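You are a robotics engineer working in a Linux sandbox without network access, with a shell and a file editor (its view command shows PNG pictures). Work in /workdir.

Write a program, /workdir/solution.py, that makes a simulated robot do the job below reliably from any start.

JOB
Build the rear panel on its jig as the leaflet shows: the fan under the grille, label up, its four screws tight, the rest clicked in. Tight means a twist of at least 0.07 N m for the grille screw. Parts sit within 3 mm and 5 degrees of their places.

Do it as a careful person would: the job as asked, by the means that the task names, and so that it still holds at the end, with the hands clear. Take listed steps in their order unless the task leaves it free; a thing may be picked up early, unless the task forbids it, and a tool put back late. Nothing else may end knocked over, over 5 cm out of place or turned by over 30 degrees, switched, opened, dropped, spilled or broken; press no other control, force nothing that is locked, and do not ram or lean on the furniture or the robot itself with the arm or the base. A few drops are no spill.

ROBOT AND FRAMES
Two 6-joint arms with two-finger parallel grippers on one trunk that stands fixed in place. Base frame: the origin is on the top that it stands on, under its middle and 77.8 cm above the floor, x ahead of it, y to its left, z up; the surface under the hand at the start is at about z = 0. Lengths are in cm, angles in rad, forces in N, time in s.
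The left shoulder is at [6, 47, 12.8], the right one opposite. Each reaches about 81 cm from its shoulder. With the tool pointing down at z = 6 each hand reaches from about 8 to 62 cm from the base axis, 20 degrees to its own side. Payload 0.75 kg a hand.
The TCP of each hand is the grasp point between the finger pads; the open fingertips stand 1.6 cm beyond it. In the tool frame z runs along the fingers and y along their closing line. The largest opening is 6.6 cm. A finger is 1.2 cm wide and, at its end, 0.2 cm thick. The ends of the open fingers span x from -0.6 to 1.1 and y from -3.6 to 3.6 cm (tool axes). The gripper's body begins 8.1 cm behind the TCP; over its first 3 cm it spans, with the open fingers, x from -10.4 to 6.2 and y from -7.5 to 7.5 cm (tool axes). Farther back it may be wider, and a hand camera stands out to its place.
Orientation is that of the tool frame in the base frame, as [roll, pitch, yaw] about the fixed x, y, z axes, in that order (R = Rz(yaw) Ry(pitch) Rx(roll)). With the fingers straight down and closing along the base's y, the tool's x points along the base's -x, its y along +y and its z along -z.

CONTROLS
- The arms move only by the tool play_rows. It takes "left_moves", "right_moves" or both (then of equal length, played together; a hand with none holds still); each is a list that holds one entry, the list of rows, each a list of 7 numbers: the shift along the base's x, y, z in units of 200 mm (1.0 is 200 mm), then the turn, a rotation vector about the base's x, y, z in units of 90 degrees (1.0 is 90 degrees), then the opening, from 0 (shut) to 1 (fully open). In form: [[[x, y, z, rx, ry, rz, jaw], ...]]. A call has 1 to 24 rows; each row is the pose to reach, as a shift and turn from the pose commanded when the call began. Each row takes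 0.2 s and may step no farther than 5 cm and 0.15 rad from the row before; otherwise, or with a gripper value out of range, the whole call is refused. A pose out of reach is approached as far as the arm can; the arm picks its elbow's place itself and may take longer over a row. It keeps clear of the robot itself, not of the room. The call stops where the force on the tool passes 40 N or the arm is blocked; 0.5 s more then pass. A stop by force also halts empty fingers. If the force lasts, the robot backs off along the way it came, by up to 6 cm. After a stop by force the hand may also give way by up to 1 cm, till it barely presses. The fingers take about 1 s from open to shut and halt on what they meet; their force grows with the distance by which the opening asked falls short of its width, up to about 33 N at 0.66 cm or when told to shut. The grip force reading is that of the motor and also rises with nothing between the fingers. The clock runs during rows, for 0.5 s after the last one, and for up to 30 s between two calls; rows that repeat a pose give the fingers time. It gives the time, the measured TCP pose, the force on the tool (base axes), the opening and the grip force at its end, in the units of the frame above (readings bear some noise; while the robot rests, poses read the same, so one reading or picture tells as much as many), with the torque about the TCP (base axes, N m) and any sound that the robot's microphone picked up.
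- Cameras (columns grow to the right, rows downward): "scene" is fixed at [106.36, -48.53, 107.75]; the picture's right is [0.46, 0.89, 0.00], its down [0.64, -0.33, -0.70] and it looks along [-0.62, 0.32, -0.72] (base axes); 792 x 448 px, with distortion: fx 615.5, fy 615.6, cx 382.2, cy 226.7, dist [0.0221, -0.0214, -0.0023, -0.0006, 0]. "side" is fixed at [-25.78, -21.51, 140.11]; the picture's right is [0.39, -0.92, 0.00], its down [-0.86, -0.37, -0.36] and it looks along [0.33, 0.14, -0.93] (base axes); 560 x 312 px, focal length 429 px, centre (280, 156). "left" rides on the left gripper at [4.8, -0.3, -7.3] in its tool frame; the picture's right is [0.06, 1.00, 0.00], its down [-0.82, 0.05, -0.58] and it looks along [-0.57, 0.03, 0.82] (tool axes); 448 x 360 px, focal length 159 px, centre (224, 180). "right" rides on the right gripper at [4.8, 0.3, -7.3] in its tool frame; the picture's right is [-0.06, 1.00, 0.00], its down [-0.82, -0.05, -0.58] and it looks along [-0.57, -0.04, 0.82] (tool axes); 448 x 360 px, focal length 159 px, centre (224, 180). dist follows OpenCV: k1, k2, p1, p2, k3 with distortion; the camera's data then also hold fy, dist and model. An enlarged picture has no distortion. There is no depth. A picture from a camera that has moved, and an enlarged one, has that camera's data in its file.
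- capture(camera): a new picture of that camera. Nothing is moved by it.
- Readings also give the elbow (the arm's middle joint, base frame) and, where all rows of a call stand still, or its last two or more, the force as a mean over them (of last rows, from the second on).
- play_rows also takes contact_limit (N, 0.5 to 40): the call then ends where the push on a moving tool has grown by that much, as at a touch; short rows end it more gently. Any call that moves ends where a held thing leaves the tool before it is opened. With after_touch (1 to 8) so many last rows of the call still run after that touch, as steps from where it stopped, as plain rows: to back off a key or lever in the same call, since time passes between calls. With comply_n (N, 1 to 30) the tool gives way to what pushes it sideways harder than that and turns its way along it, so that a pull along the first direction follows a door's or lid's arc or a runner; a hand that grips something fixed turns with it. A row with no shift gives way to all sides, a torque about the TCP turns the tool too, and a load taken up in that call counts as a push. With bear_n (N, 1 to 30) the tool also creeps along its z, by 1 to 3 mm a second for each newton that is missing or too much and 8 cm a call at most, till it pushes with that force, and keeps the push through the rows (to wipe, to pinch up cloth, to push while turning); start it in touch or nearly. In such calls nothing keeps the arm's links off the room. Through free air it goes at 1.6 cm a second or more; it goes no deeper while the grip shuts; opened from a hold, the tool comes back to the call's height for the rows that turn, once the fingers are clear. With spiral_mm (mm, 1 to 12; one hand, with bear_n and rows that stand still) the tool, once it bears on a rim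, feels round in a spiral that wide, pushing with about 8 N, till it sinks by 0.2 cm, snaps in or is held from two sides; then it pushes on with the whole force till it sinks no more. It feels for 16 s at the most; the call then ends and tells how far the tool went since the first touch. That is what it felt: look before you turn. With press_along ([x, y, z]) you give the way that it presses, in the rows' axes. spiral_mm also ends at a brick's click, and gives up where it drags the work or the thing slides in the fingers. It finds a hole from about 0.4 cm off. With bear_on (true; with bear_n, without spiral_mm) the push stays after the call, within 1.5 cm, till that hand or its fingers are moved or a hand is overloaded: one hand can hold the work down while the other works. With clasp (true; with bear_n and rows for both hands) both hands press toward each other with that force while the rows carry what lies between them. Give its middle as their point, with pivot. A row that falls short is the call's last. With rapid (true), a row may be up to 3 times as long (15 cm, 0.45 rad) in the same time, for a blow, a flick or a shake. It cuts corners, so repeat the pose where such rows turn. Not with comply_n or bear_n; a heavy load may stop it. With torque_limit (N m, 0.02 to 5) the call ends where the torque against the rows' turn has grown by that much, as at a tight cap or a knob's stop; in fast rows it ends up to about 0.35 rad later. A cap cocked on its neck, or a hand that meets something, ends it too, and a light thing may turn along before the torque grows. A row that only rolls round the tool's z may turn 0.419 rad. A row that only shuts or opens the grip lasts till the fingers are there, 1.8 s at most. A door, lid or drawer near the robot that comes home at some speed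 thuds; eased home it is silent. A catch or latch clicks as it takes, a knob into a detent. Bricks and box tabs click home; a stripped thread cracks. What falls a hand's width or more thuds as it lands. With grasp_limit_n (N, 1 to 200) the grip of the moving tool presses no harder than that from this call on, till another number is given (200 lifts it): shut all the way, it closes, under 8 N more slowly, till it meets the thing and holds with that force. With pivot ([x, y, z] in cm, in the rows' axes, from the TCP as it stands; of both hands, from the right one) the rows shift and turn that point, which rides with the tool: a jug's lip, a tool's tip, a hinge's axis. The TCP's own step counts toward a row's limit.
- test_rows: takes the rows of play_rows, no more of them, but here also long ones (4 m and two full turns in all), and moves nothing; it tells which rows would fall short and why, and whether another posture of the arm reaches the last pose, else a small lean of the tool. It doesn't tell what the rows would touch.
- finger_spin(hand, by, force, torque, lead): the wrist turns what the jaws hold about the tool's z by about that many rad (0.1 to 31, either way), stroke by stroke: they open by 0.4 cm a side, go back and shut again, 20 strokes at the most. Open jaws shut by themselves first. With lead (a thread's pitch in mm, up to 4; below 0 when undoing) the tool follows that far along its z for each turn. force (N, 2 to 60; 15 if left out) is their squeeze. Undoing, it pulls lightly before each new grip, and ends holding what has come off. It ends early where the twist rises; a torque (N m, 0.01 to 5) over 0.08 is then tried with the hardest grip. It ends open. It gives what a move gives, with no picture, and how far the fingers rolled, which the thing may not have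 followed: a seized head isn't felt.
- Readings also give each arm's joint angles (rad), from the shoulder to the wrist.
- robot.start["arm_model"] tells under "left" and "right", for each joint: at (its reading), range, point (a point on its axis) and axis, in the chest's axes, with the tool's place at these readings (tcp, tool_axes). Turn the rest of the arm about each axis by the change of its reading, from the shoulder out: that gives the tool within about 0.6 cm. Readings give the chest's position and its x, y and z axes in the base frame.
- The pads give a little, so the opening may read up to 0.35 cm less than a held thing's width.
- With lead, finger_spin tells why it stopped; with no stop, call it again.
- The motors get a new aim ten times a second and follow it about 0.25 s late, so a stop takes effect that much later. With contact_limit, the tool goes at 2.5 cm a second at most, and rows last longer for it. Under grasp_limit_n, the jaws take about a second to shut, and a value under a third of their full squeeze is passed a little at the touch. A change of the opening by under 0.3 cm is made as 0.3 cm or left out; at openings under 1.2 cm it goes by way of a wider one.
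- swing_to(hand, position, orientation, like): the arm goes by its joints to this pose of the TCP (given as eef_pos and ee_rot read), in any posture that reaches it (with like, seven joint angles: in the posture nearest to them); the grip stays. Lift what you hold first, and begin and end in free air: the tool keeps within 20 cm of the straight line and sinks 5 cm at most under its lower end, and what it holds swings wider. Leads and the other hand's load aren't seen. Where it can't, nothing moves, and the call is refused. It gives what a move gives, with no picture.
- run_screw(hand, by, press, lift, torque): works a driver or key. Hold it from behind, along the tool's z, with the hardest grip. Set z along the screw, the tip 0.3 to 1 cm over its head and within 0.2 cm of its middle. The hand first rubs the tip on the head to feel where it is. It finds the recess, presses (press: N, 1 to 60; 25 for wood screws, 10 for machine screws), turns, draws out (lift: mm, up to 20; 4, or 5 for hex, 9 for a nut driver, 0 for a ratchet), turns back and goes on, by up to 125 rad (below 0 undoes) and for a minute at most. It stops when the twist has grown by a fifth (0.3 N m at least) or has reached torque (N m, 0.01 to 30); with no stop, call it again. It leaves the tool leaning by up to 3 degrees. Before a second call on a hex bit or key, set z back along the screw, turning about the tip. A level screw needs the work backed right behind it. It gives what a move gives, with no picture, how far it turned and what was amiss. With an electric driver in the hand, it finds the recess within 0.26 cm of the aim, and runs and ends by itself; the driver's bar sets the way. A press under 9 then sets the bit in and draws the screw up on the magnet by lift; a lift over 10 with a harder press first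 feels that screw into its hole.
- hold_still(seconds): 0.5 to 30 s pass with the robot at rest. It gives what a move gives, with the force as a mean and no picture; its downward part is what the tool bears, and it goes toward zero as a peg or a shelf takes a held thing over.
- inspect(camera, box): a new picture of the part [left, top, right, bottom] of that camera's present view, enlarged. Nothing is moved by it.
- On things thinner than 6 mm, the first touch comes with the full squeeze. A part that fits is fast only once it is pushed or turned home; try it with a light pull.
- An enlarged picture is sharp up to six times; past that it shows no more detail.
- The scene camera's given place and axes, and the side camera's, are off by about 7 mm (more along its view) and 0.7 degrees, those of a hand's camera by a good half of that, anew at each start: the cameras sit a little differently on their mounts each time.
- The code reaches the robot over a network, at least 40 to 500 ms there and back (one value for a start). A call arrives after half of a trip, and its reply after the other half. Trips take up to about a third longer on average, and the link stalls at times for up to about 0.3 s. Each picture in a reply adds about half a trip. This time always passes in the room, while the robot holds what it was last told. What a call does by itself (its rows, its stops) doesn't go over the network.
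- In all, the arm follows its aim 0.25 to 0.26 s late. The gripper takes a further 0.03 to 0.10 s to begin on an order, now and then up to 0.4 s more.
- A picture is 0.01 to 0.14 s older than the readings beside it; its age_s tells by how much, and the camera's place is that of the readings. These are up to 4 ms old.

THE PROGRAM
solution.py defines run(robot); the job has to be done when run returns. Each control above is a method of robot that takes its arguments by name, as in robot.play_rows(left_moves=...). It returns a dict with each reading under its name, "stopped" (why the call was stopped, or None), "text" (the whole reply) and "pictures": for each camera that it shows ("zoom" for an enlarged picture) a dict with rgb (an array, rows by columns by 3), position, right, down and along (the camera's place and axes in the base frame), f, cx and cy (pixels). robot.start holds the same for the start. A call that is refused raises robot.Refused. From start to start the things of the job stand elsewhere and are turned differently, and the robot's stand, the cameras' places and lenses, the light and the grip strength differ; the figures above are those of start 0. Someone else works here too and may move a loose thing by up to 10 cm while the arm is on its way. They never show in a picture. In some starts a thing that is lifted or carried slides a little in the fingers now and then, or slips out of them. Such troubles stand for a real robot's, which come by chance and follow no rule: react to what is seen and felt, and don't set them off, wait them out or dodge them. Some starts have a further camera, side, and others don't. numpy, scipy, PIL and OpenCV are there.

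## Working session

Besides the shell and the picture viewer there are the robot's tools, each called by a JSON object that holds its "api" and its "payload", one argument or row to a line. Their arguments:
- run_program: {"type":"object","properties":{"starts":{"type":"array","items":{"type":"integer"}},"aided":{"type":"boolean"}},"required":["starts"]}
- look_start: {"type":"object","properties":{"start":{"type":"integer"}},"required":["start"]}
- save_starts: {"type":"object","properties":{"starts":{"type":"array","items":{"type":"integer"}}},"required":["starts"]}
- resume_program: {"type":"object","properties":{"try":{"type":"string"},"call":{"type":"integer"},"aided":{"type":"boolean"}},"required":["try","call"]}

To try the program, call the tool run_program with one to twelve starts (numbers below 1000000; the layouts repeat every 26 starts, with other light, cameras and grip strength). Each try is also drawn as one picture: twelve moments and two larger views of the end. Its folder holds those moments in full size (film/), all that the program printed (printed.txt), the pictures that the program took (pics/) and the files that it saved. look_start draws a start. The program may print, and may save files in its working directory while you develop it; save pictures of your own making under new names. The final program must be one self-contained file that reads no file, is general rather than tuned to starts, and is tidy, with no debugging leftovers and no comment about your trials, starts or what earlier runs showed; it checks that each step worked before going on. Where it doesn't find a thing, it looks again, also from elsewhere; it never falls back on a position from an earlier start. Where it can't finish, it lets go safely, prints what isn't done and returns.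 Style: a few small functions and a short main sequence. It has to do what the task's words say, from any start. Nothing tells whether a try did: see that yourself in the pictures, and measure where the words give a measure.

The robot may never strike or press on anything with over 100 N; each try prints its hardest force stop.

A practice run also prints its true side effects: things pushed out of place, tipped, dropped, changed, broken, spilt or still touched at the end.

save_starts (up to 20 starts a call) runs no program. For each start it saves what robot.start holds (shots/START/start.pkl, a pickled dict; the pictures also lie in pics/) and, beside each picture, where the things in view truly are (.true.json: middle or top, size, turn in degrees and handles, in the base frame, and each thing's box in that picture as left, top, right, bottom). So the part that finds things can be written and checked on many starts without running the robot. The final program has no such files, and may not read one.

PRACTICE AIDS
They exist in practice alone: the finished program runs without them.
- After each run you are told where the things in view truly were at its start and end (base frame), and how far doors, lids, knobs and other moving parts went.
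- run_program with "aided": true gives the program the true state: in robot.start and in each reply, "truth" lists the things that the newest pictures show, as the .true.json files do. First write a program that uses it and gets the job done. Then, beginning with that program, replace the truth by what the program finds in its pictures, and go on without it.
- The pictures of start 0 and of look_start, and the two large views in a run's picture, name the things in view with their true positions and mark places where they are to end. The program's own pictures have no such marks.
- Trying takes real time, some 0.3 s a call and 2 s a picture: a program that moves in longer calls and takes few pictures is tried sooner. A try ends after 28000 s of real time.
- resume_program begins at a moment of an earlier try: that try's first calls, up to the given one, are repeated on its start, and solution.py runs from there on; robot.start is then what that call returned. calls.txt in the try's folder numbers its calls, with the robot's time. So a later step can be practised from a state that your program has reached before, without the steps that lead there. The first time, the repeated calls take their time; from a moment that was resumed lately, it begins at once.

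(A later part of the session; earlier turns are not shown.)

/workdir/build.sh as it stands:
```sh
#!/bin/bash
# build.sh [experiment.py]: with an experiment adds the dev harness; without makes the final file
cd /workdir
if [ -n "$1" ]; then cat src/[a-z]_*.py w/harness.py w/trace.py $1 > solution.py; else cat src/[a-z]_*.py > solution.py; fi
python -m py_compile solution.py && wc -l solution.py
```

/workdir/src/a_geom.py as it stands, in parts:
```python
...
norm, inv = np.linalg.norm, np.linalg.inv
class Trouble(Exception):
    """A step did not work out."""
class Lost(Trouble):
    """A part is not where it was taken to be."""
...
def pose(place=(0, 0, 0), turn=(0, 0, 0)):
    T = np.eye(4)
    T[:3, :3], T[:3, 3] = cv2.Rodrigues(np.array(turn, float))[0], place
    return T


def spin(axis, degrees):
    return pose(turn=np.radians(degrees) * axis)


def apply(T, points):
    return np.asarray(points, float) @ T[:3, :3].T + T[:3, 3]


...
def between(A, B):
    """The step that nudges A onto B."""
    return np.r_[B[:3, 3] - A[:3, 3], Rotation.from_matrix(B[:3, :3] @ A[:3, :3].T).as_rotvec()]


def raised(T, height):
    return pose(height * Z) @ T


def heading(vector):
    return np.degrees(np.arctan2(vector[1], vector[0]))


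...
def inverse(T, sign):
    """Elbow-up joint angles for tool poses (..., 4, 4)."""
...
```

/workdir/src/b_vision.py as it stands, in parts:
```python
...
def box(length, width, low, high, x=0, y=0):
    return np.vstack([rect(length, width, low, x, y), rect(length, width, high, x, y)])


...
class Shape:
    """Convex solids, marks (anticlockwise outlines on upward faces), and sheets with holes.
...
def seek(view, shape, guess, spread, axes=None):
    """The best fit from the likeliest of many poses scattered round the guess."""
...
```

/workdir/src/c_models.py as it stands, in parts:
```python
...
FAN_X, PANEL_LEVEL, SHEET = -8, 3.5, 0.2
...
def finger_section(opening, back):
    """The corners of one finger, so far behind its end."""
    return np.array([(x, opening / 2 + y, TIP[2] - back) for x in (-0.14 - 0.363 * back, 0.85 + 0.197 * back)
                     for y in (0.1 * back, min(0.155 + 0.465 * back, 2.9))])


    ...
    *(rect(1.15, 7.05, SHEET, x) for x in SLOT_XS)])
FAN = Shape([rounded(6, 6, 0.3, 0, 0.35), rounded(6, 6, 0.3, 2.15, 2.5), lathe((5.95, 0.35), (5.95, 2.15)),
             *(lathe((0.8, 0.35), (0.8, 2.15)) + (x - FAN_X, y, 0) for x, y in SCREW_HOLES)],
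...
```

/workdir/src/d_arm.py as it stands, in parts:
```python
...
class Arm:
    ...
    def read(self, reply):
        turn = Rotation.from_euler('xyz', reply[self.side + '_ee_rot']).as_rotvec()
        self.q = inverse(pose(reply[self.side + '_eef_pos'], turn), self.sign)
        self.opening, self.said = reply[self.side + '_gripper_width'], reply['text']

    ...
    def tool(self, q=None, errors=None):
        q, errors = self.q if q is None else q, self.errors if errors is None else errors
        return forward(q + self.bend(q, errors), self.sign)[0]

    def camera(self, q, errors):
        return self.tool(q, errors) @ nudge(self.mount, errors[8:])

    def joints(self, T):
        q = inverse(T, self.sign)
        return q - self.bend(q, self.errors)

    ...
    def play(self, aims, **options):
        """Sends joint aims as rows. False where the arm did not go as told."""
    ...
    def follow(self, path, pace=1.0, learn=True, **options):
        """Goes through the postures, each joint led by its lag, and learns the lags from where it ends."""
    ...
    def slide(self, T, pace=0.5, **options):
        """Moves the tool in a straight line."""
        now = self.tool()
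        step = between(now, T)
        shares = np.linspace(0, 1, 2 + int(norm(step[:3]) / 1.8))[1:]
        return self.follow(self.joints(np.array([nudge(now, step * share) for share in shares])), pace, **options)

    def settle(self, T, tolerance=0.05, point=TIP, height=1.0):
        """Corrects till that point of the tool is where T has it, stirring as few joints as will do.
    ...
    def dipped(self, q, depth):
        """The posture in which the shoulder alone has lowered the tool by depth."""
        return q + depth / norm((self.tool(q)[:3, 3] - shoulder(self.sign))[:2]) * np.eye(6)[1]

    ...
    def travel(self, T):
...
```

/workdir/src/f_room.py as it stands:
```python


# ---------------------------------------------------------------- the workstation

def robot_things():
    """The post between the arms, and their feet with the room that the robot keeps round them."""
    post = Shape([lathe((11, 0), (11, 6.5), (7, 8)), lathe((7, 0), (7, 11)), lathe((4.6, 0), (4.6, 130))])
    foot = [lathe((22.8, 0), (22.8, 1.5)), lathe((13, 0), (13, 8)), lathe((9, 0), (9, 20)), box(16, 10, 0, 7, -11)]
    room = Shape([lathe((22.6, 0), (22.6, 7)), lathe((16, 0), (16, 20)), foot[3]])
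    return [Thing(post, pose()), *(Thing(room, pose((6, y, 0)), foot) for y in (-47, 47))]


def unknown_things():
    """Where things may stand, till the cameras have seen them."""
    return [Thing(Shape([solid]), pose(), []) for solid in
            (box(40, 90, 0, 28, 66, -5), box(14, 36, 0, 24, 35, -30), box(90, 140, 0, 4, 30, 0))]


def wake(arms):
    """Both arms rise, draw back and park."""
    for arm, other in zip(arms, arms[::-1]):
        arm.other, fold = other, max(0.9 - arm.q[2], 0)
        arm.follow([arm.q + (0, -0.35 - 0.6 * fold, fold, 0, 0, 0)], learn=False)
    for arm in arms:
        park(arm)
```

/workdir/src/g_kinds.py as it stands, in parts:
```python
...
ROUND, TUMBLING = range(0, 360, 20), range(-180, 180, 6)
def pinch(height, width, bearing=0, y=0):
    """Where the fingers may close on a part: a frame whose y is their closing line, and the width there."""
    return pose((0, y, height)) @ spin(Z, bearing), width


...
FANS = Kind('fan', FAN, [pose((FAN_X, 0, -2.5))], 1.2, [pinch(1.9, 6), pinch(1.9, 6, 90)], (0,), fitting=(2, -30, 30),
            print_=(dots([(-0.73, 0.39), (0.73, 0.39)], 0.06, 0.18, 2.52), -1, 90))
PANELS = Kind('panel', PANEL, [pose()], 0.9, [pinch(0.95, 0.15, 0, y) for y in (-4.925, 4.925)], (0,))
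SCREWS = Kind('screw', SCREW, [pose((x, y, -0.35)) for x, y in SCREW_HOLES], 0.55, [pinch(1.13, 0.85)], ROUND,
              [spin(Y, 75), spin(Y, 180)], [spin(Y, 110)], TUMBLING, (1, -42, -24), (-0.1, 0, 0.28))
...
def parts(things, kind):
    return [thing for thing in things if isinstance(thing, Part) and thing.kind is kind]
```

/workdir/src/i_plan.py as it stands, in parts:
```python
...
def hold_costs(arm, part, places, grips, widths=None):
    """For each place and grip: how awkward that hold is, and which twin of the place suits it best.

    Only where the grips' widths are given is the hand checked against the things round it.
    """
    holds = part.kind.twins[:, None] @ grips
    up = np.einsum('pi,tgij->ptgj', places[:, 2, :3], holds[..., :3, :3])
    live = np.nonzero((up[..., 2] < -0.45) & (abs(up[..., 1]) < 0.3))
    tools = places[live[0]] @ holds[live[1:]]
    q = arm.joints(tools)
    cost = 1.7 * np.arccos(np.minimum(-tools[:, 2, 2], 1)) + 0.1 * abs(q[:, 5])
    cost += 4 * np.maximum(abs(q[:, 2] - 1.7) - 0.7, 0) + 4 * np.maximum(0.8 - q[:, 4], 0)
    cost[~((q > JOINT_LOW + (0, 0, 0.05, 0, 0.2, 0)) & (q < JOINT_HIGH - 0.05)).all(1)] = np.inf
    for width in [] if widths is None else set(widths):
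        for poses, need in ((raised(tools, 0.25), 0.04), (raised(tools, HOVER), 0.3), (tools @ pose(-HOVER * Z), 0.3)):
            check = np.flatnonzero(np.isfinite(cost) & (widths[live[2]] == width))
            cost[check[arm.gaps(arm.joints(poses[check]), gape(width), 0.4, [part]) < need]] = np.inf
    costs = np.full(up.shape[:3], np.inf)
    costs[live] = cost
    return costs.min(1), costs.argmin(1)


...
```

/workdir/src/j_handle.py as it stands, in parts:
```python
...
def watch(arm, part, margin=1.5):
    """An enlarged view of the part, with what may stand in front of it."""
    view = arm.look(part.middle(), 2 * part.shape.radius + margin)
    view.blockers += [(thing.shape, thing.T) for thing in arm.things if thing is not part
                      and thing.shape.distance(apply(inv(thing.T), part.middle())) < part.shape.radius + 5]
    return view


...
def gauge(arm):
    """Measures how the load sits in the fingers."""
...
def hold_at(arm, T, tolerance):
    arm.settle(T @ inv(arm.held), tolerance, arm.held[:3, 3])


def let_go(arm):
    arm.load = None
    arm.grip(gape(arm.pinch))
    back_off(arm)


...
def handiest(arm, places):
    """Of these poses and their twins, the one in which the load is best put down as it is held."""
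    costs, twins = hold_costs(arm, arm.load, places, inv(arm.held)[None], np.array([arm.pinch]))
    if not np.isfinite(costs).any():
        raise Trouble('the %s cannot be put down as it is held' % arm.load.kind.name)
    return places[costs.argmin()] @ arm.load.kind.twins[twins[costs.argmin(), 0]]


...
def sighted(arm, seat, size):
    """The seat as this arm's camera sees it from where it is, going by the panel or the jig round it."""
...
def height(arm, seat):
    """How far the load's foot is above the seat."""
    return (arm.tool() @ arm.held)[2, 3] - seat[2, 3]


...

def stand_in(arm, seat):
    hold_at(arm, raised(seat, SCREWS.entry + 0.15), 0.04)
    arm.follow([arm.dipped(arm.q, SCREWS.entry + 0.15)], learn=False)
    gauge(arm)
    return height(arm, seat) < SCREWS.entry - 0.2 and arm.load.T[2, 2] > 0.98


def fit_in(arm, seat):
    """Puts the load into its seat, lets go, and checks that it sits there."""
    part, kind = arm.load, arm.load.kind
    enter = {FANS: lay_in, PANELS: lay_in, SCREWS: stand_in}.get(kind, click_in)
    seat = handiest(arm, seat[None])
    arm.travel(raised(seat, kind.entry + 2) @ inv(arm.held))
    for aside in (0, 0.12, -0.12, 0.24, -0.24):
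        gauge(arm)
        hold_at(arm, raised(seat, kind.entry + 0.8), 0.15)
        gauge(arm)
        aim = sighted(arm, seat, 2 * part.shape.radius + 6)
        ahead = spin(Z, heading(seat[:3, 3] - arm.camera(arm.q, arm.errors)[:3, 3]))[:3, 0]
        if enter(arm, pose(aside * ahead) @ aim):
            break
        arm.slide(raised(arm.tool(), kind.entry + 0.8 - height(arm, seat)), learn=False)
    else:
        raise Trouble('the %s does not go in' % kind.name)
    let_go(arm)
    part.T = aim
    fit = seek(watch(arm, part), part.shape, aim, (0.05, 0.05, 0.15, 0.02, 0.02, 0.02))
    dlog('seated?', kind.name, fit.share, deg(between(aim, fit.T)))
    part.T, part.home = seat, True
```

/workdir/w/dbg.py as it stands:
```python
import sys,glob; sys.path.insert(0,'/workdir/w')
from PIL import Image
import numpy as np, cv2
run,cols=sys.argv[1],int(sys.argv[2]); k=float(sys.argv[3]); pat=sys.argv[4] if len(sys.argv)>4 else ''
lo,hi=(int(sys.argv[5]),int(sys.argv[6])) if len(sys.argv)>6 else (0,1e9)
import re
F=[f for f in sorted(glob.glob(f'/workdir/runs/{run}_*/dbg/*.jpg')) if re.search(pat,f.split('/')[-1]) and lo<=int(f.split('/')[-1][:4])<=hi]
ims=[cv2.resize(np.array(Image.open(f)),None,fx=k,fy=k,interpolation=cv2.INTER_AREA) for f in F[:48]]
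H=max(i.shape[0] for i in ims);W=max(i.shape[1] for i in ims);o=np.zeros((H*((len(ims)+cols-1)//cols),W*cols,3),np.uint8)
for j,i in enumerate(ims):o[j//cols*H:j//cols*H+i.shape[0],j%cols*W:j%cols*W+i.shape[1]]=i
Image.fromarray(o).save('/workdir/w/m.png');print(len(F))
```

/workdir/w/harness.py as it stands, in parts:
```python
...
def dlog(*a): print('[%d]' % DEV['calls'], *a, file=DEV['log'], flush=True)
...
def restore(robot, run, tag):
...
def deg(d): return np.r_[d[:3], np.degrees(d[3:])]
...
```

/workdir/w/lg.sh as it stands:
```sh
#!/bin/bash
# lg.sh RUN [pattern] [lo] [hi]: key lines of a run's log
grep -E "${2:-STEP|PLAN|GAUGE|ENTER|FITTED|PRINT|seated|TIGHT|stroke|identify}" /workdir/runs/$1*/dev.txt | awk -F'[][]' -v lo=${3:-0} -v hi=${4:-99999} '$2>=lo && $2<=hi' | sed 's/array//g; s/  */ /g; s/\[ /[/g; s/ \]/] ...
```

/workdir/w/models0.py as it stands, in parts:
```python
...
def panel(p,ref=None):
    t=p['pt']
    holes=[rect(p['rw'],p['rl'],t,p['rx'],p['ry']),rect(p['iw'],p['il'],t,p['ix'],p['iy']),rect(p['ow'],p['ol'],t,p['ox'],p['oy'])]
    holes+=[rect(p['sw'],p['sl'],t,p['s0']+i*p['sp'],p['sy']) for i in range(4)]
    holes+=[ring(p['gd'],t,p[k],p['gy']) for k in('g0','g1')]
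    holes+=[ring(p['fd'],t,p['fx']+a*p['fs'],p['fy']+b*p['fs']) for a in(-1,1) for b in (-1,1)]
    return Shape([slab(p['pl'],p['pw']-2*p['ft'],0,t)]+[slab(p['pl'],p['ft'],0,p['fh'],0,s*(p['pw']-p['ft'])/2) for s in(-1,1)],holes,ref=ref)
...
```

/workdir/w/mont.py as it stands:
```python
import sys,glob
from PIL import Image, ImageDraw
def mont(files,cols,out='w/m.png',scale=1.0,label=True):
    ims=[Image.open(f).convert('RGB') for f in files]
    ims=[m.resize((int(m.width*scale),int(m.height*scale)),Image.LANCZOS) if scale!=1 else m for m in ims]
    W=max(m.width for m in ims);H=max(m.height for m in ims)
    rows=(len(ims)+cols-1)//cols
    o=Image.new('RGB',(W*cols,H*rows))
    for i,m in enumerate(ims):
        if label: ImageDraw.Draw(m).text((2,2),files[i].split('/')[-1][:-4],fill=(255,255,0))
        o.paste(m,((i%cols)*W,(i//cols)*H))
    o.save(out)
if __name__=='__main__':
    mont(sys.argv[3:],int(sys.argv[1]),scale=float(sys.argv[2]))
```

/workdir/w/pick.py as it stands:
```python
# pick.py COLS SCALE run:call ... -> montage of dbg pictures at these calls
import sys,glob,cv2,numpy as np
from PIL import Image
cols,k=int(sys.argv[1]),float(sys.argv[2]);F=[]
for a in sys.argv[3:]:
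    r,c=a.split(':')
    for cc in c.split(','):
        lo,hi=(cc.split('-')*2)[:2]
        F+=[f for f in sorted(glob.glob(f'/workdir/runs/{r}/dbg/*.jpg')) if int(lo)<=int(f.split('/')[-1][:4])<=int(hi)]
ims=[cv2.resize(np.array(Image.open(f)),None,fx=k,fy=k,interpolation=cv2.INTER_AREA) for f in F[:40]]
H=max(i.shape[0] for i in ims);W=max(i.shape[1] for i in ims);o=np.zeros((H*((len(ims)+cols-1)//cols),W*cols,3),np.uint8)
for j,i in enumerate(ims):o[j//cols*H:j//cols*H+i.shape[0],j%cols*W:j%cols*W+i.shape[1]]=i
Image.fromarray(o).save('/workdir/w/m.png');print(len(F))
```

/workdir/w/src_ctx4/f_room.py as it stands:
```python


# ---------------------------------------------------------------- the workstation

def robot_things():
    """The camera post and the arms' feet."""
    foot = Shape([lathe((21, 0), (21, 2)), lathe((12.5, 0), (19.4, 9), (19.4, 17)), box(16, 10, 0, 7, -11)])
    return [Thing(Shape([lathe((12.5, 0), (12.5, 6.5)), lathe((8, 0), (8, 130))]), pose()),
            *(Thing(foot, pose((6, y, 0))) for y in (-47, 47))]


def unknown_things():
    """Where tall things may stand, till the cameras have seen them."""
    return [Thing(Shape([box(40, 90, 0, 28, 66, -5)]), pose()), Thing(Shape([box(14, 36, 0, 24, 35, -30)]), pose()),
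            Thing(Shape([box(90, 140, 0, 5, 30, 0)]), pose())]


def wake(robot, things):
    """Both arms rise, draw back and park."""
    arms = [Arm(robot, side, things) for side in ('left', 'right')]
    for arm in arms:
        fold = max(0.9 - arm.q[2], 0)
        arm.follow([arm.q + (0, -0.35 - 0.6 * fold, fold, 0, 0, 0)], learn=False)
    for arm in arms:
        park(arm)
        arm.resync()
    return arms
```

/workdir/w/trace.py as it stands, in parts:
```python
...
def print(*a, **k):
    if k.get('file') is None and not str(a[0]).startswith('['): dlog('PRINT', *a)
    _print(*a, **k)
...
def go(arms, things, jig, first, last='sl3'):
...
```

View /workdir/w/m.png

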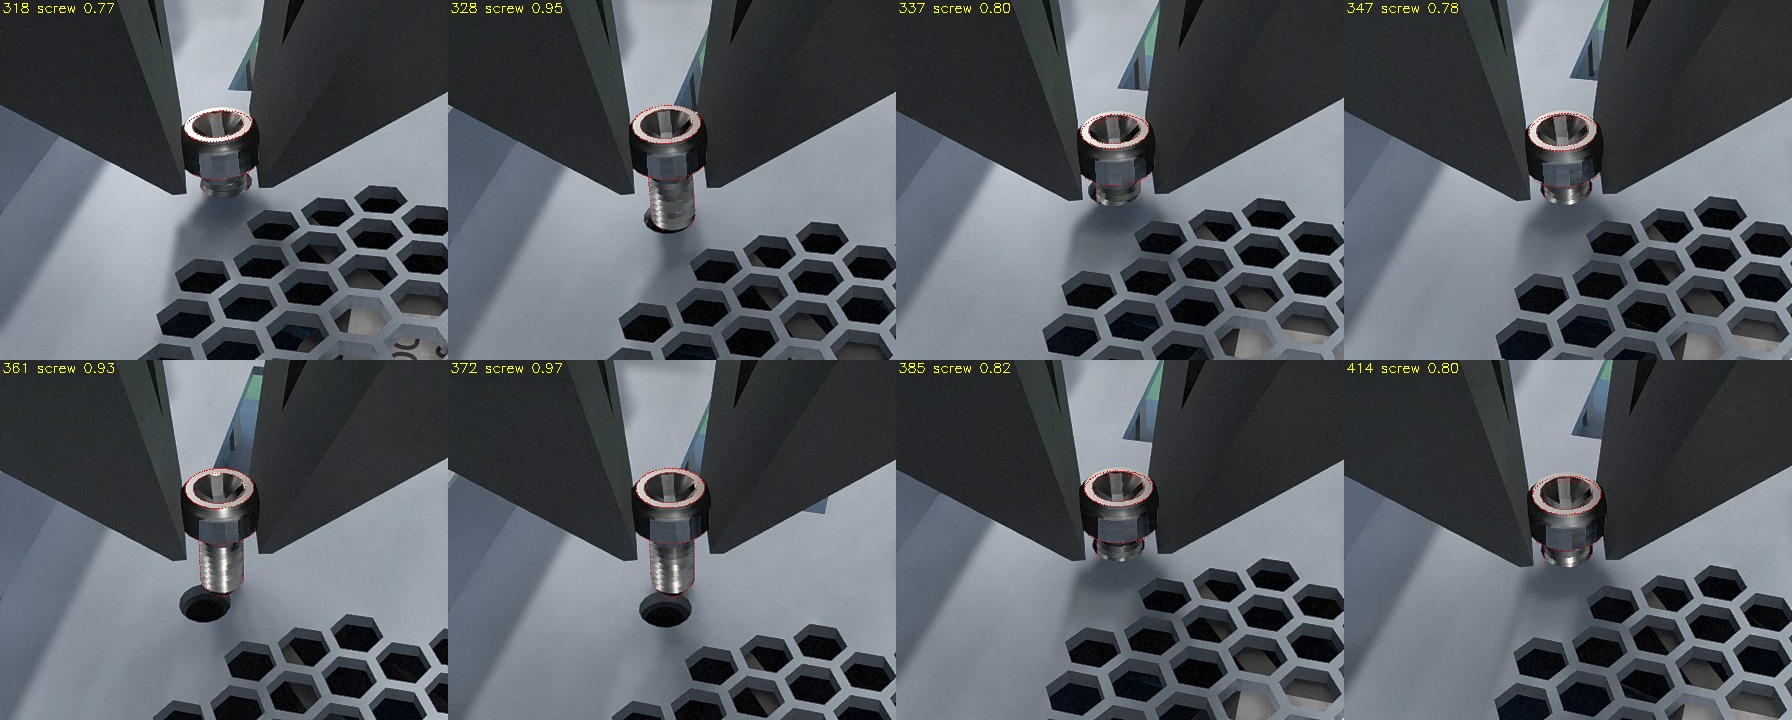

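```bash
cd /workdir && cat exp/s2.py exp/p1.py; python - <<'EOF'
def sub(f,a,b):
    s=open(f).read(); assert a in s,(f,a); open(f,'w').write(s.replace(a,b))
s=open('src/j_handle.py').read()
i=s.index('def stand_in')
s=s[:i]+'''def stand_in(arm, seat):
    """Lowers a screw into its hole by the shoulder alone, so that it keeps its course."""
    mouth = arm.joints(raised(seat, SCREWS.entry) @ inv(arm.held))
    arm.settle(arm.tool(arm.dipped(mouth, -0.35)), 0.04, arm.held[:3, 3], 0.3)
    arm.follow([arm.dipped(arm.q, height(arm, seat))], learn=False)
    for _ in range(2):
        if height(arm, seat) > 0.12:
            aim = inverse(arm.aim, arm.sign)
            arm.play(np.linspace(aim, arm.dipped(aim, 0.4), 4))
    gauge(arm)
    return height(arm, seat) < 0.25 and arm.load.T[2, 2] > 0.98


def check_seat(arm, part, seat):
    """Looks whether a part that was let go sits in its seat."""
    part.T = seat
    view = watch(arm, part)
    view.blockers += [(COVER, panel.T) for panel in parts(arm.things, PANELS) if panel.home]
    fit = seek(view, part.shape, seat, (0.06, 0.06, 0.2, 0.03, 0.03, 0.02))
    miss = norm(apply(fit.T, part.shape.points) - apply(seat, part.shape.points), axis=1).max()
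    dlog('seated?', part.kind.name, fit.share, miss, deg(between(seat, fit.T)))
    if fit.share < 0.55:
        raise Lost(part)
    if miss > 0.35:
        part.T = fit.T
        raise Trouble('the %s does not sit right' % part.kind.name)


def fit_in(arm, seat):
    """Puts the load into its seat and lets go. After a miss it also aims nearer and farther."""
    part, kind = arm.load, arm.load.kind
    enter = {FANS: lay_in, PANELS: lay_in, SCREWS: stand_in}.get(kind, click_in)
    seat = handiest(arm, seat[None])
    arm.travel(raised(seat, kind.entry + 2) @ inv(arm.held))
    for aside in (0, 0, -0.12, 0.12, 0, -0.24, 0.24):
        gauge(arm)
        hold_at(arm, raised(seat, kind.entry + 0.8), 0.15)
        gauge(arm)
        aim = sighted(arm, seat, 2 * part.shape.radius + 6)
        ahead = spin(Z, heading(seat[:3, 3] - arm.camera(arm.q, arm.errors)[:3, 3]))[:3, 0]
        if enter(arm, pose(aside * ahead) @ aim):
            let_go(arm)
            check_seat(arm, part, aim)
            part.T, part.home = seat, True
            return
        arm.slide(raised(arm.tool(), kind.entry + 0.8 - height(arm, seat)), learn=False)
    raise Trouble('the %s does not go in' % kind.name)
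'''
open('src/j_handle.py','w').write(s)
sub('src/c_models.py',"FAN = Shape([rounded","COVER = Shape([box(33, 9.7, 0, SHEET)])\nFAN = Shape([rounded")
EOF
cat > exp/p4.py <<'EOF'
def experiment(robot):
    arms, things, jig = restore(robot, '055_start0', 'pa0'); go(arms, things, jig, 'sc0')
EOF
./build.sh exp/p4.py
```

```text
def true_near(part):
    ts = [t for t in DEV['truth'] if NAMES.get(t['name']) == part.kind.name and 'yaw' in t]
    t = min(ts, key=lambda t: norm(t['centre'] - part.middle()), default=None)
    return t and (t['centre'], t['yaw'], t['tilt'])
def experiment(robot):
    unknown = unknown_things(); things = robot_things() + unknown
    arms = [Arm(robot, side, things) for side in ('left', 'right')]; wake(arms)
    DEV['tag'] = 'cal'; jig = calibrate(arms, things); save('cal', arms, things)
    DEV['tag'] = 'survey'; survey(arms, things, jig, unknown)
    for a in arms: park(a)
    save('s', arms, things)
    say('missing', [k.name for k in missing(things)], compare(things), [(shape_name(t.shape)[:4], t.T[:2, 3].round(1), round(heading(t.T[:3, 0]))) for t in things[3:] if not isinstance(t, Part)])
def experiment(robot):
    arms, things, jig = restore(robot, '054_start0', 's')
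    go(arms, things, jig, 'clear', 'sc0')
1572 solution.py
```

{"api": "resume_program", "payload": {
  "try": "055_start0",
  "call": 284,
  "aided": true
}}

```text
start 0: the program ran to its end; ended at 997 s after 199 calls; force stops 0; side effects: none; picture: runs/059_start0/film.png
truly, at the start (base frame, cm): exhaust fan middle [15.1, -4.4, 1.3], turned -85.0 degrees; rear panel middle [40.4, 1.8, 0.8], turned -90.0 degrees; grille screw middle [32.8, -8.6, 0.7], turned 41.0 degrees; grille screw middle [26.7, -5.8, 1.4], turned -34.0 degrees; grille screw middle [36.3, -19.0, 0.4], turned 0.0 degrees; power inlet middle [33.5, 45.3, 1.3], turned 176.0 degrees; snap-in rocker middle [25.5, 34.8, 0.8], turned -49.0 degrees; port blank middle [33.0, 25.5, 0.9], turned -155.0 degrees; grommet middle [22.8, -46.9, 0.7], turned 113.0 degrees; grommet middle [14.6, -30.0, 0.7], turned 161.0 degrees; slot blank middle [49.0, 23.5, 0.9], turned -67.0 degrees; slot blank middle [40.6, 37.5, 0.9], turned 177.0 degrees; slot blank middle [21.9, 27.4, 0.9], turned -115.0 degrees; slot blank middle [17.6, 15.4, 0.9], turned -177.0 degrees; cross screwdriver middle [34.5, -28.6, 10.1], turned -90.0 degrees; rear panel leaflet middle [59.3, -2.6, 13.3], turned -89.0 degrees
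truly, at the end (base frame, cm): exhaust fan middle [25.8, 6.0, 2.3], turned -90.0 degrees; rear panel middle [25.8, -2.0, 4.3], turned -90.0 degrees; grille screw middle [23.3, 8.5, 3.8], turned -138.0 degrees; grille screw middle [28.3, 3.5, 3.8], turned -53.0 degrees; grille screw middle [36.3, -19.0, 0.4], turned 0.0 degrees; grille screw middle [28.3, 8.5, 3.8], turned -86.0 degrees; power inlet middle [33.5, 45.3, 1.3], turned 176.0 degrees; snap-in rocker middle [25.5, 34.8, 0.8], turned -49.0 degrees; port blank middle [33.0, 25.5, 0.9], turned -155.0 degrees; grommet middle [22.8, -46.9, 0.7], turned 113.0 degrees; grommet middle [14.6, -30.0, 0.7], turned 161.0 degrees; slot blank middle [49.0, 23.5, 0.9], turned -67.0 degrees; slot blank middle [40.6, 37.5, 0.9], turned 177.0 degrees; slot blank middle [21.9, 27.4, 0.9], turned -115.0 degrees; slot blank middle [17.6, 15.4, 0.9], turned -177.0 degrees; exhaust fan rotor middle [25.8, 6.0, 2.2], turned to -0.0 degrees (shut 0.0, open 360.0)
truly, parts that move: exhaust fan rotor turns from 0 (shut) to 360 (open) degrees: 0 at the start, -0.1 to 0.1 on the way, -0 at the end; way bar (green end pushed in: it drives in; red: o slides from -5 (shut) to 5 (open) mm: 5 at the start, 5 to 5 on the way, 5 at the end; electric cross screwdriver shaft turns from 0 (shut) to 360 (open) degrees: 0 at the start, 0 to 0 on the way, 0 at the end
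Trying again: the screw is not where it was
Trying again: no way to move the screw
Trying again: no way to move the screw
Trying again: no way to move the screw
Trying again: no way to move the screw
Trying again: no way to move the screw
Trying again: no way to move the screw
Trying again: no way to move the screw
Trying again: no way to move the screw
Trying again: no way to move the screw
Trying again: no way to move the screw
Trying again: no way to move the screw
Trying again: no way to move the screw
Traceback (most recent call last):
  File "solution.py", line 1487, in run
    try: experiment(Spy(robot))
         ~~~~~~~~~~^^^^^^^^^^^^
  File "solution.py", line 1572, in experiment
    arms, things, jig = restore(robot, '055_start0', 'pa0'); go(arms, things, jig, 'sc0')
                                                             ~~^^^^^^^^^^^^^^^^^^^^^^^^^^
  File "solution.py", line 1566, in go
    if f: persist(arms, f, *args)
          ~~~~~~~^^^^^^^^^^^^^^^^
  File "solution.py", line 1388, in persist
    raise Trouble('gave up')
<run_path>.Trouble: gave up

real 175 s, 483 calls
```

```bash
cd /workdir && W=190 w/lg.sh 059 'STEP|PLAN|ENTER|FITTED|PRINT|seated|TIGHT|stroke|identify' | head -60; python w/dbg.py 059 6 0.7 'id|screw' 
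```

```text
[284] STEP sc0
[284] PLAN screw right from [33.5 -8.5 0.7] to [43.7 -15.4 0.8] z -0.34 final False lean 18 52 w 0.85 1.9 s
[288] identify 0.87 ('screw', ([33.48, -8.48, 0.7]), ([0., 0., -1.])) area 4072
[301] PRINT Trying again: the screw is not where it was
[333] identify 0.68 ('screw', ([34.39, -9.37, 0.38]), ([0.54, 0.8 , 0.26])) area 1876
[333] PLAN screw left from [34.4 -9.4 0.4] to [24. 8.6 3.2] z 1.00 final True lean 33 42 w 0.85 1.0 s
[337] identify 0.85 ('screw', ([34.33, -9.41, 0.38]), ([0.54, 0.8 , 0.26])) area 4046
[368] ENTER stand_in True [-0.07 0.08 -0.11 0.42 -0.24 -0.06] 5.97 times; it has an f, cx and cy of its own
[371] seated? screw 0.8863598 0.15157600000973165 [-0.03 0.03 -0.13 -0.71 -0.38 -0.06]
[371] FITTED screw [23.97 8.61 3.85] ([23.3, 8.5, 3.8], -138.0, 0)
[371] STEP sc1
[371] PRINT Trying again: no way to move the screw
[371] PRINT Trying again: no way to move the screw
[371] PLAN screw right from [9.5 -14.5 0.4] to [9.3 -26. 0.2] z 0.26 final False lean 3 3 w 0.85 1.2 s
[375] identify 0.83 ('screw', ([9.51, -14.4 , 0.38]), ([0.9 , 0.36, 0.26])) area 3571
[390] identify 0.77 ('screw', ([9.91, -25.97, 0.38]), ([0.96, 0.06, 0.26])) area 3230
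[390] PLAN screw right from [14.1 -20.2 0.4] to [29. 3.6 3.2] z 1.00 final True lean 45 30 w 0.85 1.0 s
[393] identify 0.86 ('screw', ([14.06, -20.31, 0.38]), ([0.07, 0.96, 0.26])) area 4006
[423] ENTER stand_in False [0.01 0.08 0.55 0.04 1.51 -0.15] 6.00 times; it has an f, cx and cy of its own
[437] ENTER stand_in False [0.04 0.15 0.5 0.25 -0.33 -0.41] 6.00 times; it has an f, cx and cy of its own
[447] ENTER stand_in True [0.02 -0.02 0.01 0.58 -0.14 -0.17] 6.00 times; it has an f, cx and cy of its own
[450] seated? screw 0.82656884 0.10025383796795997 [0.05 -0.03 -0.05 0.57 0.68 -0.05]
[450] FITTED screw [28.98 3.62 3.85] ([28.3, 3.5, 3.8], -53.0, 0)
[450] STEP sc2
[450] PRINT Trying again: no way to move the screw
[450] PRINT Trying again: no way to move the screw
[450] PLAN screw right from [9.9 -26. 0.4] to [29. 8.6 3.2] z 1.00 final True lean 33 42 w 0.85 1.0 s
[453] identify 0.83 ('screw', ([9.88, -25.97, 0.38]), ([0.97, 0.03, 0.26])) area 3532
[480] ENTER stand_in True [-0.06 0.02 -0.02 0.73 0.44 -0.45] 5.97 times; it has an f, cx and cy of its own
[483] seated? screw 0.7633131 0.0873960321203628 [0. -0. -0.07 -1.53 -0.52 -0.06]
[483] FITTED screw [28.97 8.62 3.85] ([28.3, 8.5, 3.8], -86.0, 0)
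[483] STEP sc3
[483] PRINT Trying again: no way to move the screw
[483] PRINT Trying again: no way to move the screw
[483] PRINT Trying again: no way to move the screw
[483] PRINT Trying again: no way to move the screw
[483] PRINT Trying again: no way to move the screw
[483] PRINT Trying again: no way to move the screw
[483] PRINT Trying again: no way to move the screw
[483] PRINT Trying again: no way to move the screw
[483] PRINT Traceback (most recent call last):
[483] PRINT real 175 s, 483 calls
29
```

```bash
cd /workdir && W=170 w/lg.sh 059 'play_rows|GAUGE|fit' 288 302; python w/pick.py 4 1 059_start0:288-333,337,371
```

```text
[289] play_rows right {'right_moves': 4} t 648.8 [34.25, -8.89, 3.32] F [-3.5, -6.3, 2.7] w 1.94 0.0 
[290] play_rows right {'right_moves': 3} t 650.2 [34.31, -8.89, 3.47] F [-7.0, -7.9, -2.1] w 1.94 0.1 
[291] play_rows right {'right_moves': 4} t 651.9 [33.98, -8.87, 2.1] F [3.8, 2.4, 4.5] w 1.94 0.0 
[292] play_rows right {'right_moves': 3} t 653.4 [33.97, -8.92, 2.1] F [-4.0, -4.4, 0.1] w 1.94 0.0 
[293] play_rows right {'right_moves': 3} t 654.8 [33.97, -8.92, 2.11] F [0.3, -0.9, 0.2] w 1.94 0.0 
[294] play_rows right {'right_moves': 3} t 656.3 [33.97, -8.93, 2.1] F [1.5, 1.1, 1.1] w 1.94 0.2 
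[295] play_rows right {'right_moves': 3} t 657.7 [33.97, -8.93, 2.11] F [1.8, 0.9, -1.8] w 1.96 0.3 
[296] play_rows right {'right_moves': 3} t 659.2 [33.97, -9.03, 2.21] F [-4.9, -7.8, -3.2] w 1.96 0.6 
[297] play_rows right {'right_moves': 3} t 660.6 [33.96, -8.85, 2.23] F [3.8, 2.8, 3.3] w 1.94 0.0 
[298] play_rows right {'right_moves': 3} t 662.1 [33.97, -8.88, 2.19] F [3.2, 3.3, 0.9] w 1.96 0.1 
[299] play_rows right {'right_moves': 3} t 663.6 [33.96, -8.97, 2.1] F [4.6, 3.7, 1.8] w 1.96 0.5 
[300] play_rows right {'right_moves': 3} t 665.0 [33.91, -8.97, 2.1] F [-0.3, -2.2, 0.3] w 0.74 33.5 
[301] play_rows right {'right_moves': 4} t 666.7 [33.98, -9.19, 4.16] F [-0.7, -0.8, -5.3] w 0.25 33.1 
[302] play_rows right {'right_moves': 7} t 669.0 [35.9, -9.34, 19.2] F [-1.0, 0.1, -5.9] w 0.25 32.8 
4
```

View /workdir/w/m.png

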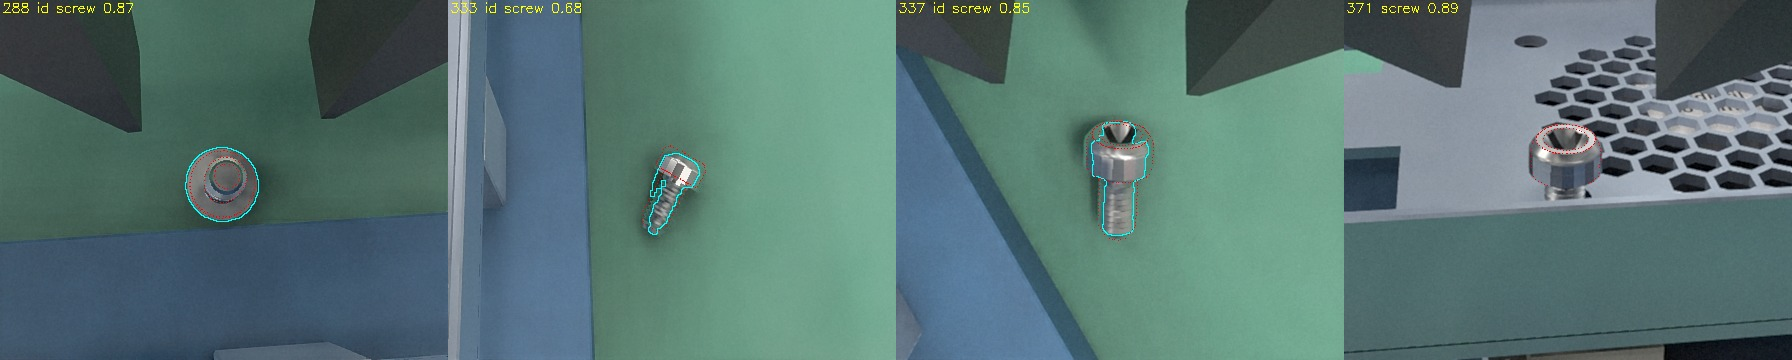

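```bash
cd /workdir && cat w/t4.py; cat w/t5.py; nproc; ls shots/0; python - <<'EOF'
import json
for t in json.load(open(__import__('glob').glob('/workdir/shots/0/pics/*scene.true.json')[0])): print({k:v for k,v in t.items() if k in('name','centre','size','yaw','tilt','top')})
EOF
```

```text
import sys
src=''.join(open('/workdir/src/'+f).read() for f in ('a_geom.py','b_vision.py','c_models.py','d_arm.py','e_calib.py','f_room.py','g_kinds.py','i_plan.py'))
exec(src); import pickle,time
np.set_printoptions(precision=2,suppress=True,linewidth=200)
NAMES = {'exhaust fan': 'fan', 'rear panel': 'panel', 'grille screw': 'screw', 'power inlet': 'inlet', 'snap-in rocker': 'rocker', 'grommet': 'grommet', 'port blank': 'port blank', 'slot blank': 'slot blank'}
BY={k.name:k for k in KINDS}
def true_part(t):
    k = BY[NAMES[t['name']]]; R = spin(Z, t['yaw'] + 90 * (k is SLOT_BLANKS)); 
    rest=min(k.rests,key=lambda r:abs(np.degrees(np.arccos(r[2,2]))-t['tilt']))
    return Part(k, pose((*t['centre'][:2],float(k is SCREWS and t['centre'][2]>1.1))) @ R @ rest)
L=pickle.load(open('/workdir/w/layouts.pkl','rb'))
def world(s):
    J,ts=L[s]; things=robot_things(); arms=[]
    for side in('left','right'):
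        a=Arm.__new__(Arm); a.side=side; a.sign=1 if side=='right' else -1; a.things=things; a.errors=np.zeros(14); a.load=None; a.jaw=OPEN; arms.append(a)
    things.append(Thing(JIG,J)); ps=[true_part(t) for t in ts if t['name'] in NAMES]; things+=ps
    d=[t for t in ts if 'screwdriver' in t['name']]
    sy=(d[0]['centre'][1]+(4.35 if 'elec' in d[0]['name'] else -4.35)) if d else -38; sx=d[0]['centre'][0] if d else 29.5
    things+=[Thing(DRIVER_STAND,pose((sx,sy,0))@spin(Z,-90)),Thing(SCREW_REST,pose((sx-14.5,sy+4.25,0))@spin(Z,-90))]
    l=[t for t in ts if 'leafl' in t['name']]; P=parts(things,PANELS)[0].T
    things.append(Thing(LEAFLET,pose((*l[0]['centre'][:2],0))@spin(Z,l[0]['yaw']) if l else pose((P[0,3]+19,P[1,3],0))@spin(Z,-90)))
    return arms,things,J
def tilt(T): return round(np.degrees(np.arccos(np.clip(-T[2,2],-1,1))))
def moves(arms,p,goal,direct=True):
    out=''
    for k in range(5):
        try: arm,g,a,b,final=plan(arms,p,goal,direct,0)
        except Trouble: return out+' FAIL@%s'%p.T[:2,3].round()
        G=p.kind.grips[g]; out+='%s%d/%d '%(arm.side[0].upper(),tilt(a@G),tilt(b@G))
        q=min(arm.joints(a@G)[2],arm.joints(b@G)[2])
        if q<.7: out+='(q3 %.2f)'%q
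        p.T=b
        if -.6<b[2,2]<-.1: p.T=pose((*b[:2,3],0))@spin(Z,heading(b[:3,2]))@SCREWS.rests[1]
        if final or not direct: return out
if __name__=='__main__':
  for s in map(int,sys.argv[1:]):
    arms,things,J=world(s); F=J@pose(PANEL_LEVEL*Z); t0=time.time(); o=[]
    for p in parts(things,SCREWS):
        if p.middle()[2]>1.1: o.append('clear '+moves(arms,p,F@SCREWS.seats[0],False))
    for k in KINDS:
        o.append(k.name[:4]+': '+', '.join(moves(arms,p,F@seat) for p,seat in zip(parts(things,k),k.seats)))
    print(s,'%.0fs'%(time.time()-t0),' | '.join(o),flush=True)
__name__='x'; exec(open('/workdir/w/t4.py').read())
def nm(t): return 'bench' if t is None else t.kind.name[:5] if isinstance(t,Part) else next((k for k,v in globals().items() if v is t.shape),'robot')
def why(arms,p,T):
    k=p.kind; res=[]
    for arm in arms:
        r,tw=hold_costs(arm,p,T[None],k.grips)
        for g in np.flatnonzero(np.isfinite(r[0])):
            tool=T@k.twins[tw[0,g]]@k.grips[g]; o=[]
            for i,P in enumerate((raised(tool,.25),raised(tool,3),tool@pose(-3*Z))):
                keep=arm.things
                for t in [None]+keep:
                    if t is not None and norm(t.T[:2,3]-T[:2,3])>35: continue
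                    arm.things=[t] if t else []; o.append((round(arm.gaps(arm.joints(P[None]),gape(k.widths[g]),.4,[p])[0]-(.04,.3,.3)[i],2),i,0 if t is None else 1,nm(t)))
                arm.things=keep
            m=min(o); res.append((m[0],'%s%d %.2f %d %s'%(arm.side[0],tilt(tool),m[0],m[1],m[3])))
    print('    ',len(res),[r[1] for r in sorted(res)[::-1][:6]])
for s,k,xy in eval(sys.argv[1]):
    arms,things,J=world(s); F=J@pose(PANEL_LEVEL*Z); p=min(parts(things,k),key=lambda p:norm(p.T[:2,3]-xy))
    if p.middle()[2]<1.2 or k is not SCREWS:
      for kk in KINDS[:KINDS.index(k)]:
        for q,seat in zip(parts(things,kk),kk.seats): q.T=F@seat
    Ti=inv(J)@p.T
    print(s,k.name,p.middle(),'in jig',apply(inv(J),p.middle()),'yaw',round(heading(p.T[:3,0])),'up',p.T[2,2].round(2),len(free_spots(p,things))); why(arms,p,p.T)
2
pics
start.pklTraceback (most recent call last):
  File "<stdin>", line 2, in <module>
AttributeError: 'str' object has no attribute 'items'
```

```bash
cd /workdir && python - <<'EOF'
def sub(f,a,b):
    s=open(f).read(); assert a in s,(f,a); open(f,'w').write(s.replace(a,b))
sub('src/g_kinds.py',"[pinch(1.13, 0.85)], ROUND,","[pinch(1.13, 0.85), pinch(0.45, 0.5)], ROUND,")
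sub('src/i_plan.py',"""    cost = 1.7 * np.arccos(np.minimum(-tools[:, 2, 2], 1)) + 0.1 * abs(q[:, 5])
""","""    lowest = (tools[:, 2, :3] @ finger_section(0, 0).T).min(1) + tools[:, 2, 3]
    cost = 1.7 * np.arccos(np.minimum(-tools[:, 2, 2], 1)) + 0.1 * abs(q[:, 5]) + 5 * np.maximum(0.1 - lowest, 0)
""")
EOF
(python w/t4.py 0 1 2 3 4 5 6 7 8 9 10 11 12 > w/o1.txt &  python w/t4.py 13 14 15 16 17 18 19 20 21 22 23 24 25 > w/o2.txt; wait); cat w/o1.txt w/o2.txt | cut -c1-420
```

```text
0 20s clear R3/3  | fan: L0/0  | pane: L0/0  | scre:  FAIL@[33. -9.], R39/36 ,  FAIL@[ 36. -19.] | rock: L46/36 L0/0  | inle: L0/0  | port: L0/0  | grom: R0/0 , R0/0  | slot: L0/0 R0/0 , L0/0 R0/0 , L0/0 R0/0 , L50/50 R0/0 
1 19s fan: L0/1  | pane: L0/1  | scre: R39/36 , R3/3 R39/36 , R39/36  | rock: L46/36 L0/1  | inle: L0/1  | port: L0/1  | grom: R10/10 , R0/1  | slot: L0/1 , L0/1 , L0/1 , L0/1 
2 23s clear R3/3  | clear R3/3  | fan: L0/0  | pane: R0/0  | scre: R39/36 , R39/36 , R39/36  | rock: L46/36 L0/0  | inle: L0/0  | port: L0/0  | grom: R0/0 , R0/0  | slot: L0/0 R0/0 , L0/0 R0/0 , R20/20 (q3 0.59), L0/0 R0/0 
3 34s clear R3/3  | fan: L0/0  | pane: L0/0  | scre: L3/3 L39/36 , R45/30 , R3/3 L39/36 , L39/36  | rock: L10/10 L46/36 L0/0  | inle: L0/0  | port: L0/0  | grom: R20/20 , R0/0  | slot: L0/0 , L0/0 , L0/0 , L10/10 
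4 25s clear  FAIL@[28.  6.] | clear R3/3  | clear R3/3  | fan: L0/0  | pane: L0/0  | scre:  FAIL@[28.  6.], L39/36 , R39/36  | rock: L34/48 L0/0  | inle: L0/0  | port: L0/0  | grom: R0/0 , R0/0  | slot: L0/0 R0/0 , L0/0 R0/0 , R0/0 , L0/0 R0/0 
5 23s fan: L0/1  | pane: L0/1  | scre: R39/36 , R3/3 R39/36 , R3/3 R45/30 ,  FAIL@[ 26. -18.] | rock: L46/36 L0/1  | inle: L0/1  | port: L0/1  | grom: R10/10 , R0/1  | slot: L0/1 , L0/1 (q3 0.62), R0/1 , L0/0 R0/1 
6 21s fan: L0/2  | pane: R0/2  | scre: R21/21 R39/35 , R3/3 R39/35  | rock: L34/48 L0/2  | inle: L0/2  | port: L0/2  | grom: R0/2 , R0/2  | slot: R0/2 , L0/0 R0/2 , L0/0 R0/2 , L0/0 R0/2 
7 18s clear L3/3  | fan: L0/0  | pane: L0/0  | scre: R45/30 , R39/36 , L39/36 , R33/42  | rock: L28/54 L0/0  | inle: L0/0  | port: L0/0  | grom: R10/10 , R0/0  | slot: L0/0 , L0/0 , L10/10 , L0/0 (q3 0.61)
13 29s clear R3/3  | fan: L0/0  | pane: R0/0  | scre:  FAIL@[ 22. -33.], L39/36 , R3/3 R39/36 , R33/42  | rock: L28/54 L0/0  | inle: L0/0  | port: L0/0 (q3 0.64) | grom: R0/0 , R0/0  | slot:  FAIL@[ 9. -1.], L0/0 R0/0 , L0/0 R0/0 , L0/0 R0/0 
14 19s fan: L0/0  | pane: L0/0  | scre: R9/9 L39/36 , R21/21 R45/30  | rock: L34/48 L0/0  | inle: L0/0  | port: L0/0  | grom: R10/10 , L0/0  | slot: L0/0 , L0/0 , L0/0 , L10/10 
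15 15s clear R3/3  | fan: L0/0  | pane: L0/0  | scre: R45/30 , R39/36  | rock: L40/42 L0/0  | inle: L0/0  | port: L0/0  | grom: R10/10 , L0/0  | slot: L0/0 , L0/0 , L0/0 , L0/0 
16 41s clear R3/3  | fan: L0/1  | pane: R0/1  | scre: R3/3 R39/37 , R39/36 , R3/3 R39/36 , R3/3 R39/37  | rock: L2/2 L28/54 L0/1  | inle: L0/1  | port: L0/1  | grom: R0/1 , R0/1  | slot: L0/0 R0/1 , L0/0 R0/1 , L10/10 R0/1 , L0/0 R0/1 
17 38s clear R3/3  | fan: L0/1  | pane: R0/1  | scre: R3/3 R39/37 , R39/36 , R3/3 R39/36 , R15/15 R39/37  | rock: L14/14 L40/42 L0/1  | inle: L0/1  | port: L0/1  | grom: R0/1 , R0/1  | slot: L0/0 R0/1 , L10/10 R0/1 , L0/0 R0/1 , L0/0 R0/1 
18 24s fan: L0/0  | pane: L0/0  | scre:  FAIL@[ 18. -12.], R3/3 R39/36 , R39/36 ,  FAIL@[34. -4.] | rock: L40/42 L0/0  | inle: L0/0  | port: L0/0  | grom: R0/0 , R0/0  | slot: L0/0 R0/0 ,  FAIL@[55. 28.], R0/0 , L0/0 R0/0 
19 25s clear L3/3  | clear R3/3  | clear L3/3  | fan:  FAIL@[56. 26.] | pane: L0/1  | scre:  FAIL@[19. 12.], L39/36 , R39/36 , L39/36  | rock: L28/54 L0/1  | inle: L0/1  | port: L10/10  | grom: R0/1 , R0/1  | slot: L0/1 , L10/10 (q3 0.63), L0/0 R0/1 , L0/0 R0/1 
20 28s fan: L0/0  | pane: R0/0  | scre: R3/3 R39/36 , R9/9 R39/36 , R3/3 R39/36 , R39/36  | rock: L34/48 L0/0  | inle: L0/0  | port: L0/0  | grom: R0/0 , R0/0  | slot: L0/0 R0/0 , L0/0 R0/0 , L0/0 R0/0 , L0/0 R0/0 
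21 19s clear L3/3  | fan: L0/0  | pane: R0/0  | scre: R39/36 , L39/36 , R3/3 R39/36  | rock: L34/48 L0/0  | inle: L0/0  | port: L0/0  | grom: R0/0 , R0/0  | slot: R0/0 , L10/10 R0/0 , L0/0 R0/0 , L0/0 R0/0 
22 22s clear R3/3  | clear R3/3  | fan: L0/1  | pane: L0/1  | scre: R39/36 , R3/3 R39/37 , R39/36  | rock: L2/2 L34/48 L0/1  | inle: L0/1  | port: L0/1  | grom: R0/1 , R0/1  | slot: L0/0 R0/1 , L0/0 R0/1 , L0/0 R0/1 , L0/0 R0/1 
23 21s clear R3/3  | fan: L0/0  | pane: L0/0  | scre:  FAIL@[ 40. -21.], R3/3 R39/36 , R39/36 , R39/36  | rock:  FAIL@[ 1. 37.] | inle: L0/0  | port: L0/0  | grom: R20/20 , R0/0  | slot: L0/0 R0/0 , L0/0 R0/0 , L0/0 R0/0 , L0/0 R0/0 
24 23s clear R3/3  | clear L3/3  | clear R3/3  | fan: R0/0  | pane: R0/0  | scre: R39/36 , L39/36 , R45/30 , R9/9 R39/36  | rock: L4/4 L46/36 L0/0  | inle: L0/0  | port: L0/0  | grom: R20/20 , R0/0  | slot: L0/0 R0/0 , L0/0 R0/0 , L50/50 R0/0 , L0/0 R0/0 
25 19s clear L3/3  | fan: L0/0  | pane: L0/0  | scre: L39/36 , R3/3 R39/36 , L9/9 L39/36 , R3/3 R39/36  | rock: L40/42 L0/0  | inle: L0/0  | port: L0/0  | grom: R0/0 , L0/0  | slot: L10/10 , L0/0 , L10/10 (q3 0.62), L10/10 R0/0 Traceback (most recent call last):
  File "/workdir/w/t4.py", line 41, in <module>
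    o.append(k.name[:4]+': '+', '.join(moves(arms,p,F@seat) for p,seat in zip(parts(things,k),k.seats)))
                             ~~~~~~~~~^^^^^^^^^^^^^^^^^^^^^^^^^^^^^^^^^^^^^^^^^^^^^^^^^^^^^^^^^^^^^^^^^
TypeError: sequence item 2: expected str instance, NoneType found
```

```bash
cd /workdir && sed -i 's/, len(free_spots(p,things)))/)/; s/,len(free_spots(p,things)))/)/' w/t5.py && python w/t5.py "[(19,FANS,(56,26)),(18,SLOT_BLANKS,(55,28)),(13,SLOT_BLANKS,(9,-1)),(23,ROCKERS,(1,37)),(0,SCREWS,(33,-9))]" ; python - <<'EOF'
import pickle
L=pickle.load(open('/workdir/w/layouts.pkl','rb'))
for s in (18,19): print([ (t['name'][:8],t['centre'],t['yaw']) for t in L[s][1] if t['name'][:4] in ('rear','exha')])
EOF
python w/mont.py 2 1.2 shots/19/pics/*scene.png shots/18/pics/*scene.png shots/13/pics/*scene.png shots/23/pics/*scene.png
```

```text
19 fan [56.2  26.4   1.25] in jig [-24.09  31.54   1.24] yaw -104 up 1.0
     34 ['l60 -1.64 1 LEAFLET', 'l30 -1.65 1 LEAFLET', 'l50 -1.66 1 LEAFLET', 'l40 -1.66 1 LEAFLET', 'l50 -1.67 1 LEAFLET', 'l40 -1.67 1 LEAFLET']
18 slot blank [55.4  27.5   0.85] in jig [-29.31  28.11   0.78] yaw -26 up 1.0
     12 ['l20 -0.66 0 LEAFLET', 'l20 -0.66 0 LEAFLET', 'l60 -1.27 0 slot ', 'l60 -1.27 0 slot ', 'l60 -2.94 0 slot ', 'l60 -2.94 0 slot ']
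13 slot blank [ 8.8  -1.3   0.85] in jig [ -5.9  -12.56   0.87] yaw 77 up 1.0
     34 ['r30 -0.22 0 robot', 'r30 -0.22 0 robot', 'r60 -0.27 0 robot', 'r60 -0.27 0 robot', 'r20 -0.76 0 robot', 'r20 -0.76 0 robot']
23 rocker [ 1.5  35.5   0.76] in jig [-37.87 -25.15   0.72] yaw 5 up 0.14
     53 ['l46 -0.03 1 robot', 'l40 -0.04 1 robot', 'l34 -0.05 1 robot', 'l28 -0.05 1 robot', 'l34 -0.16 1 robot', 'l22 -0.30 1 robot']
0 screw [32.8 -8.6  0.7] in jig [7.23 6.11 0.73] yaw -139 up -1.0
     160 ['r36 -0.10 0 JIG', 'r36 -0.10 0 JIG', 'l24 -0.44 0 JIG', 'l24 -0.44 0 JIG', 'r30 -0.45 0 panel', 'r30 -0.45 0 panel']
[('exhaust ', [32.3, 30.6, 1.3], -44.0), ('rear pan', [42.1, 2.2, 0.8], -88.0)]
[('exhaust ', [56.2, 26.4, 1.3], -104.0), ('rear pan', [40.2, 5.0, 0.8], -94.0)]
```

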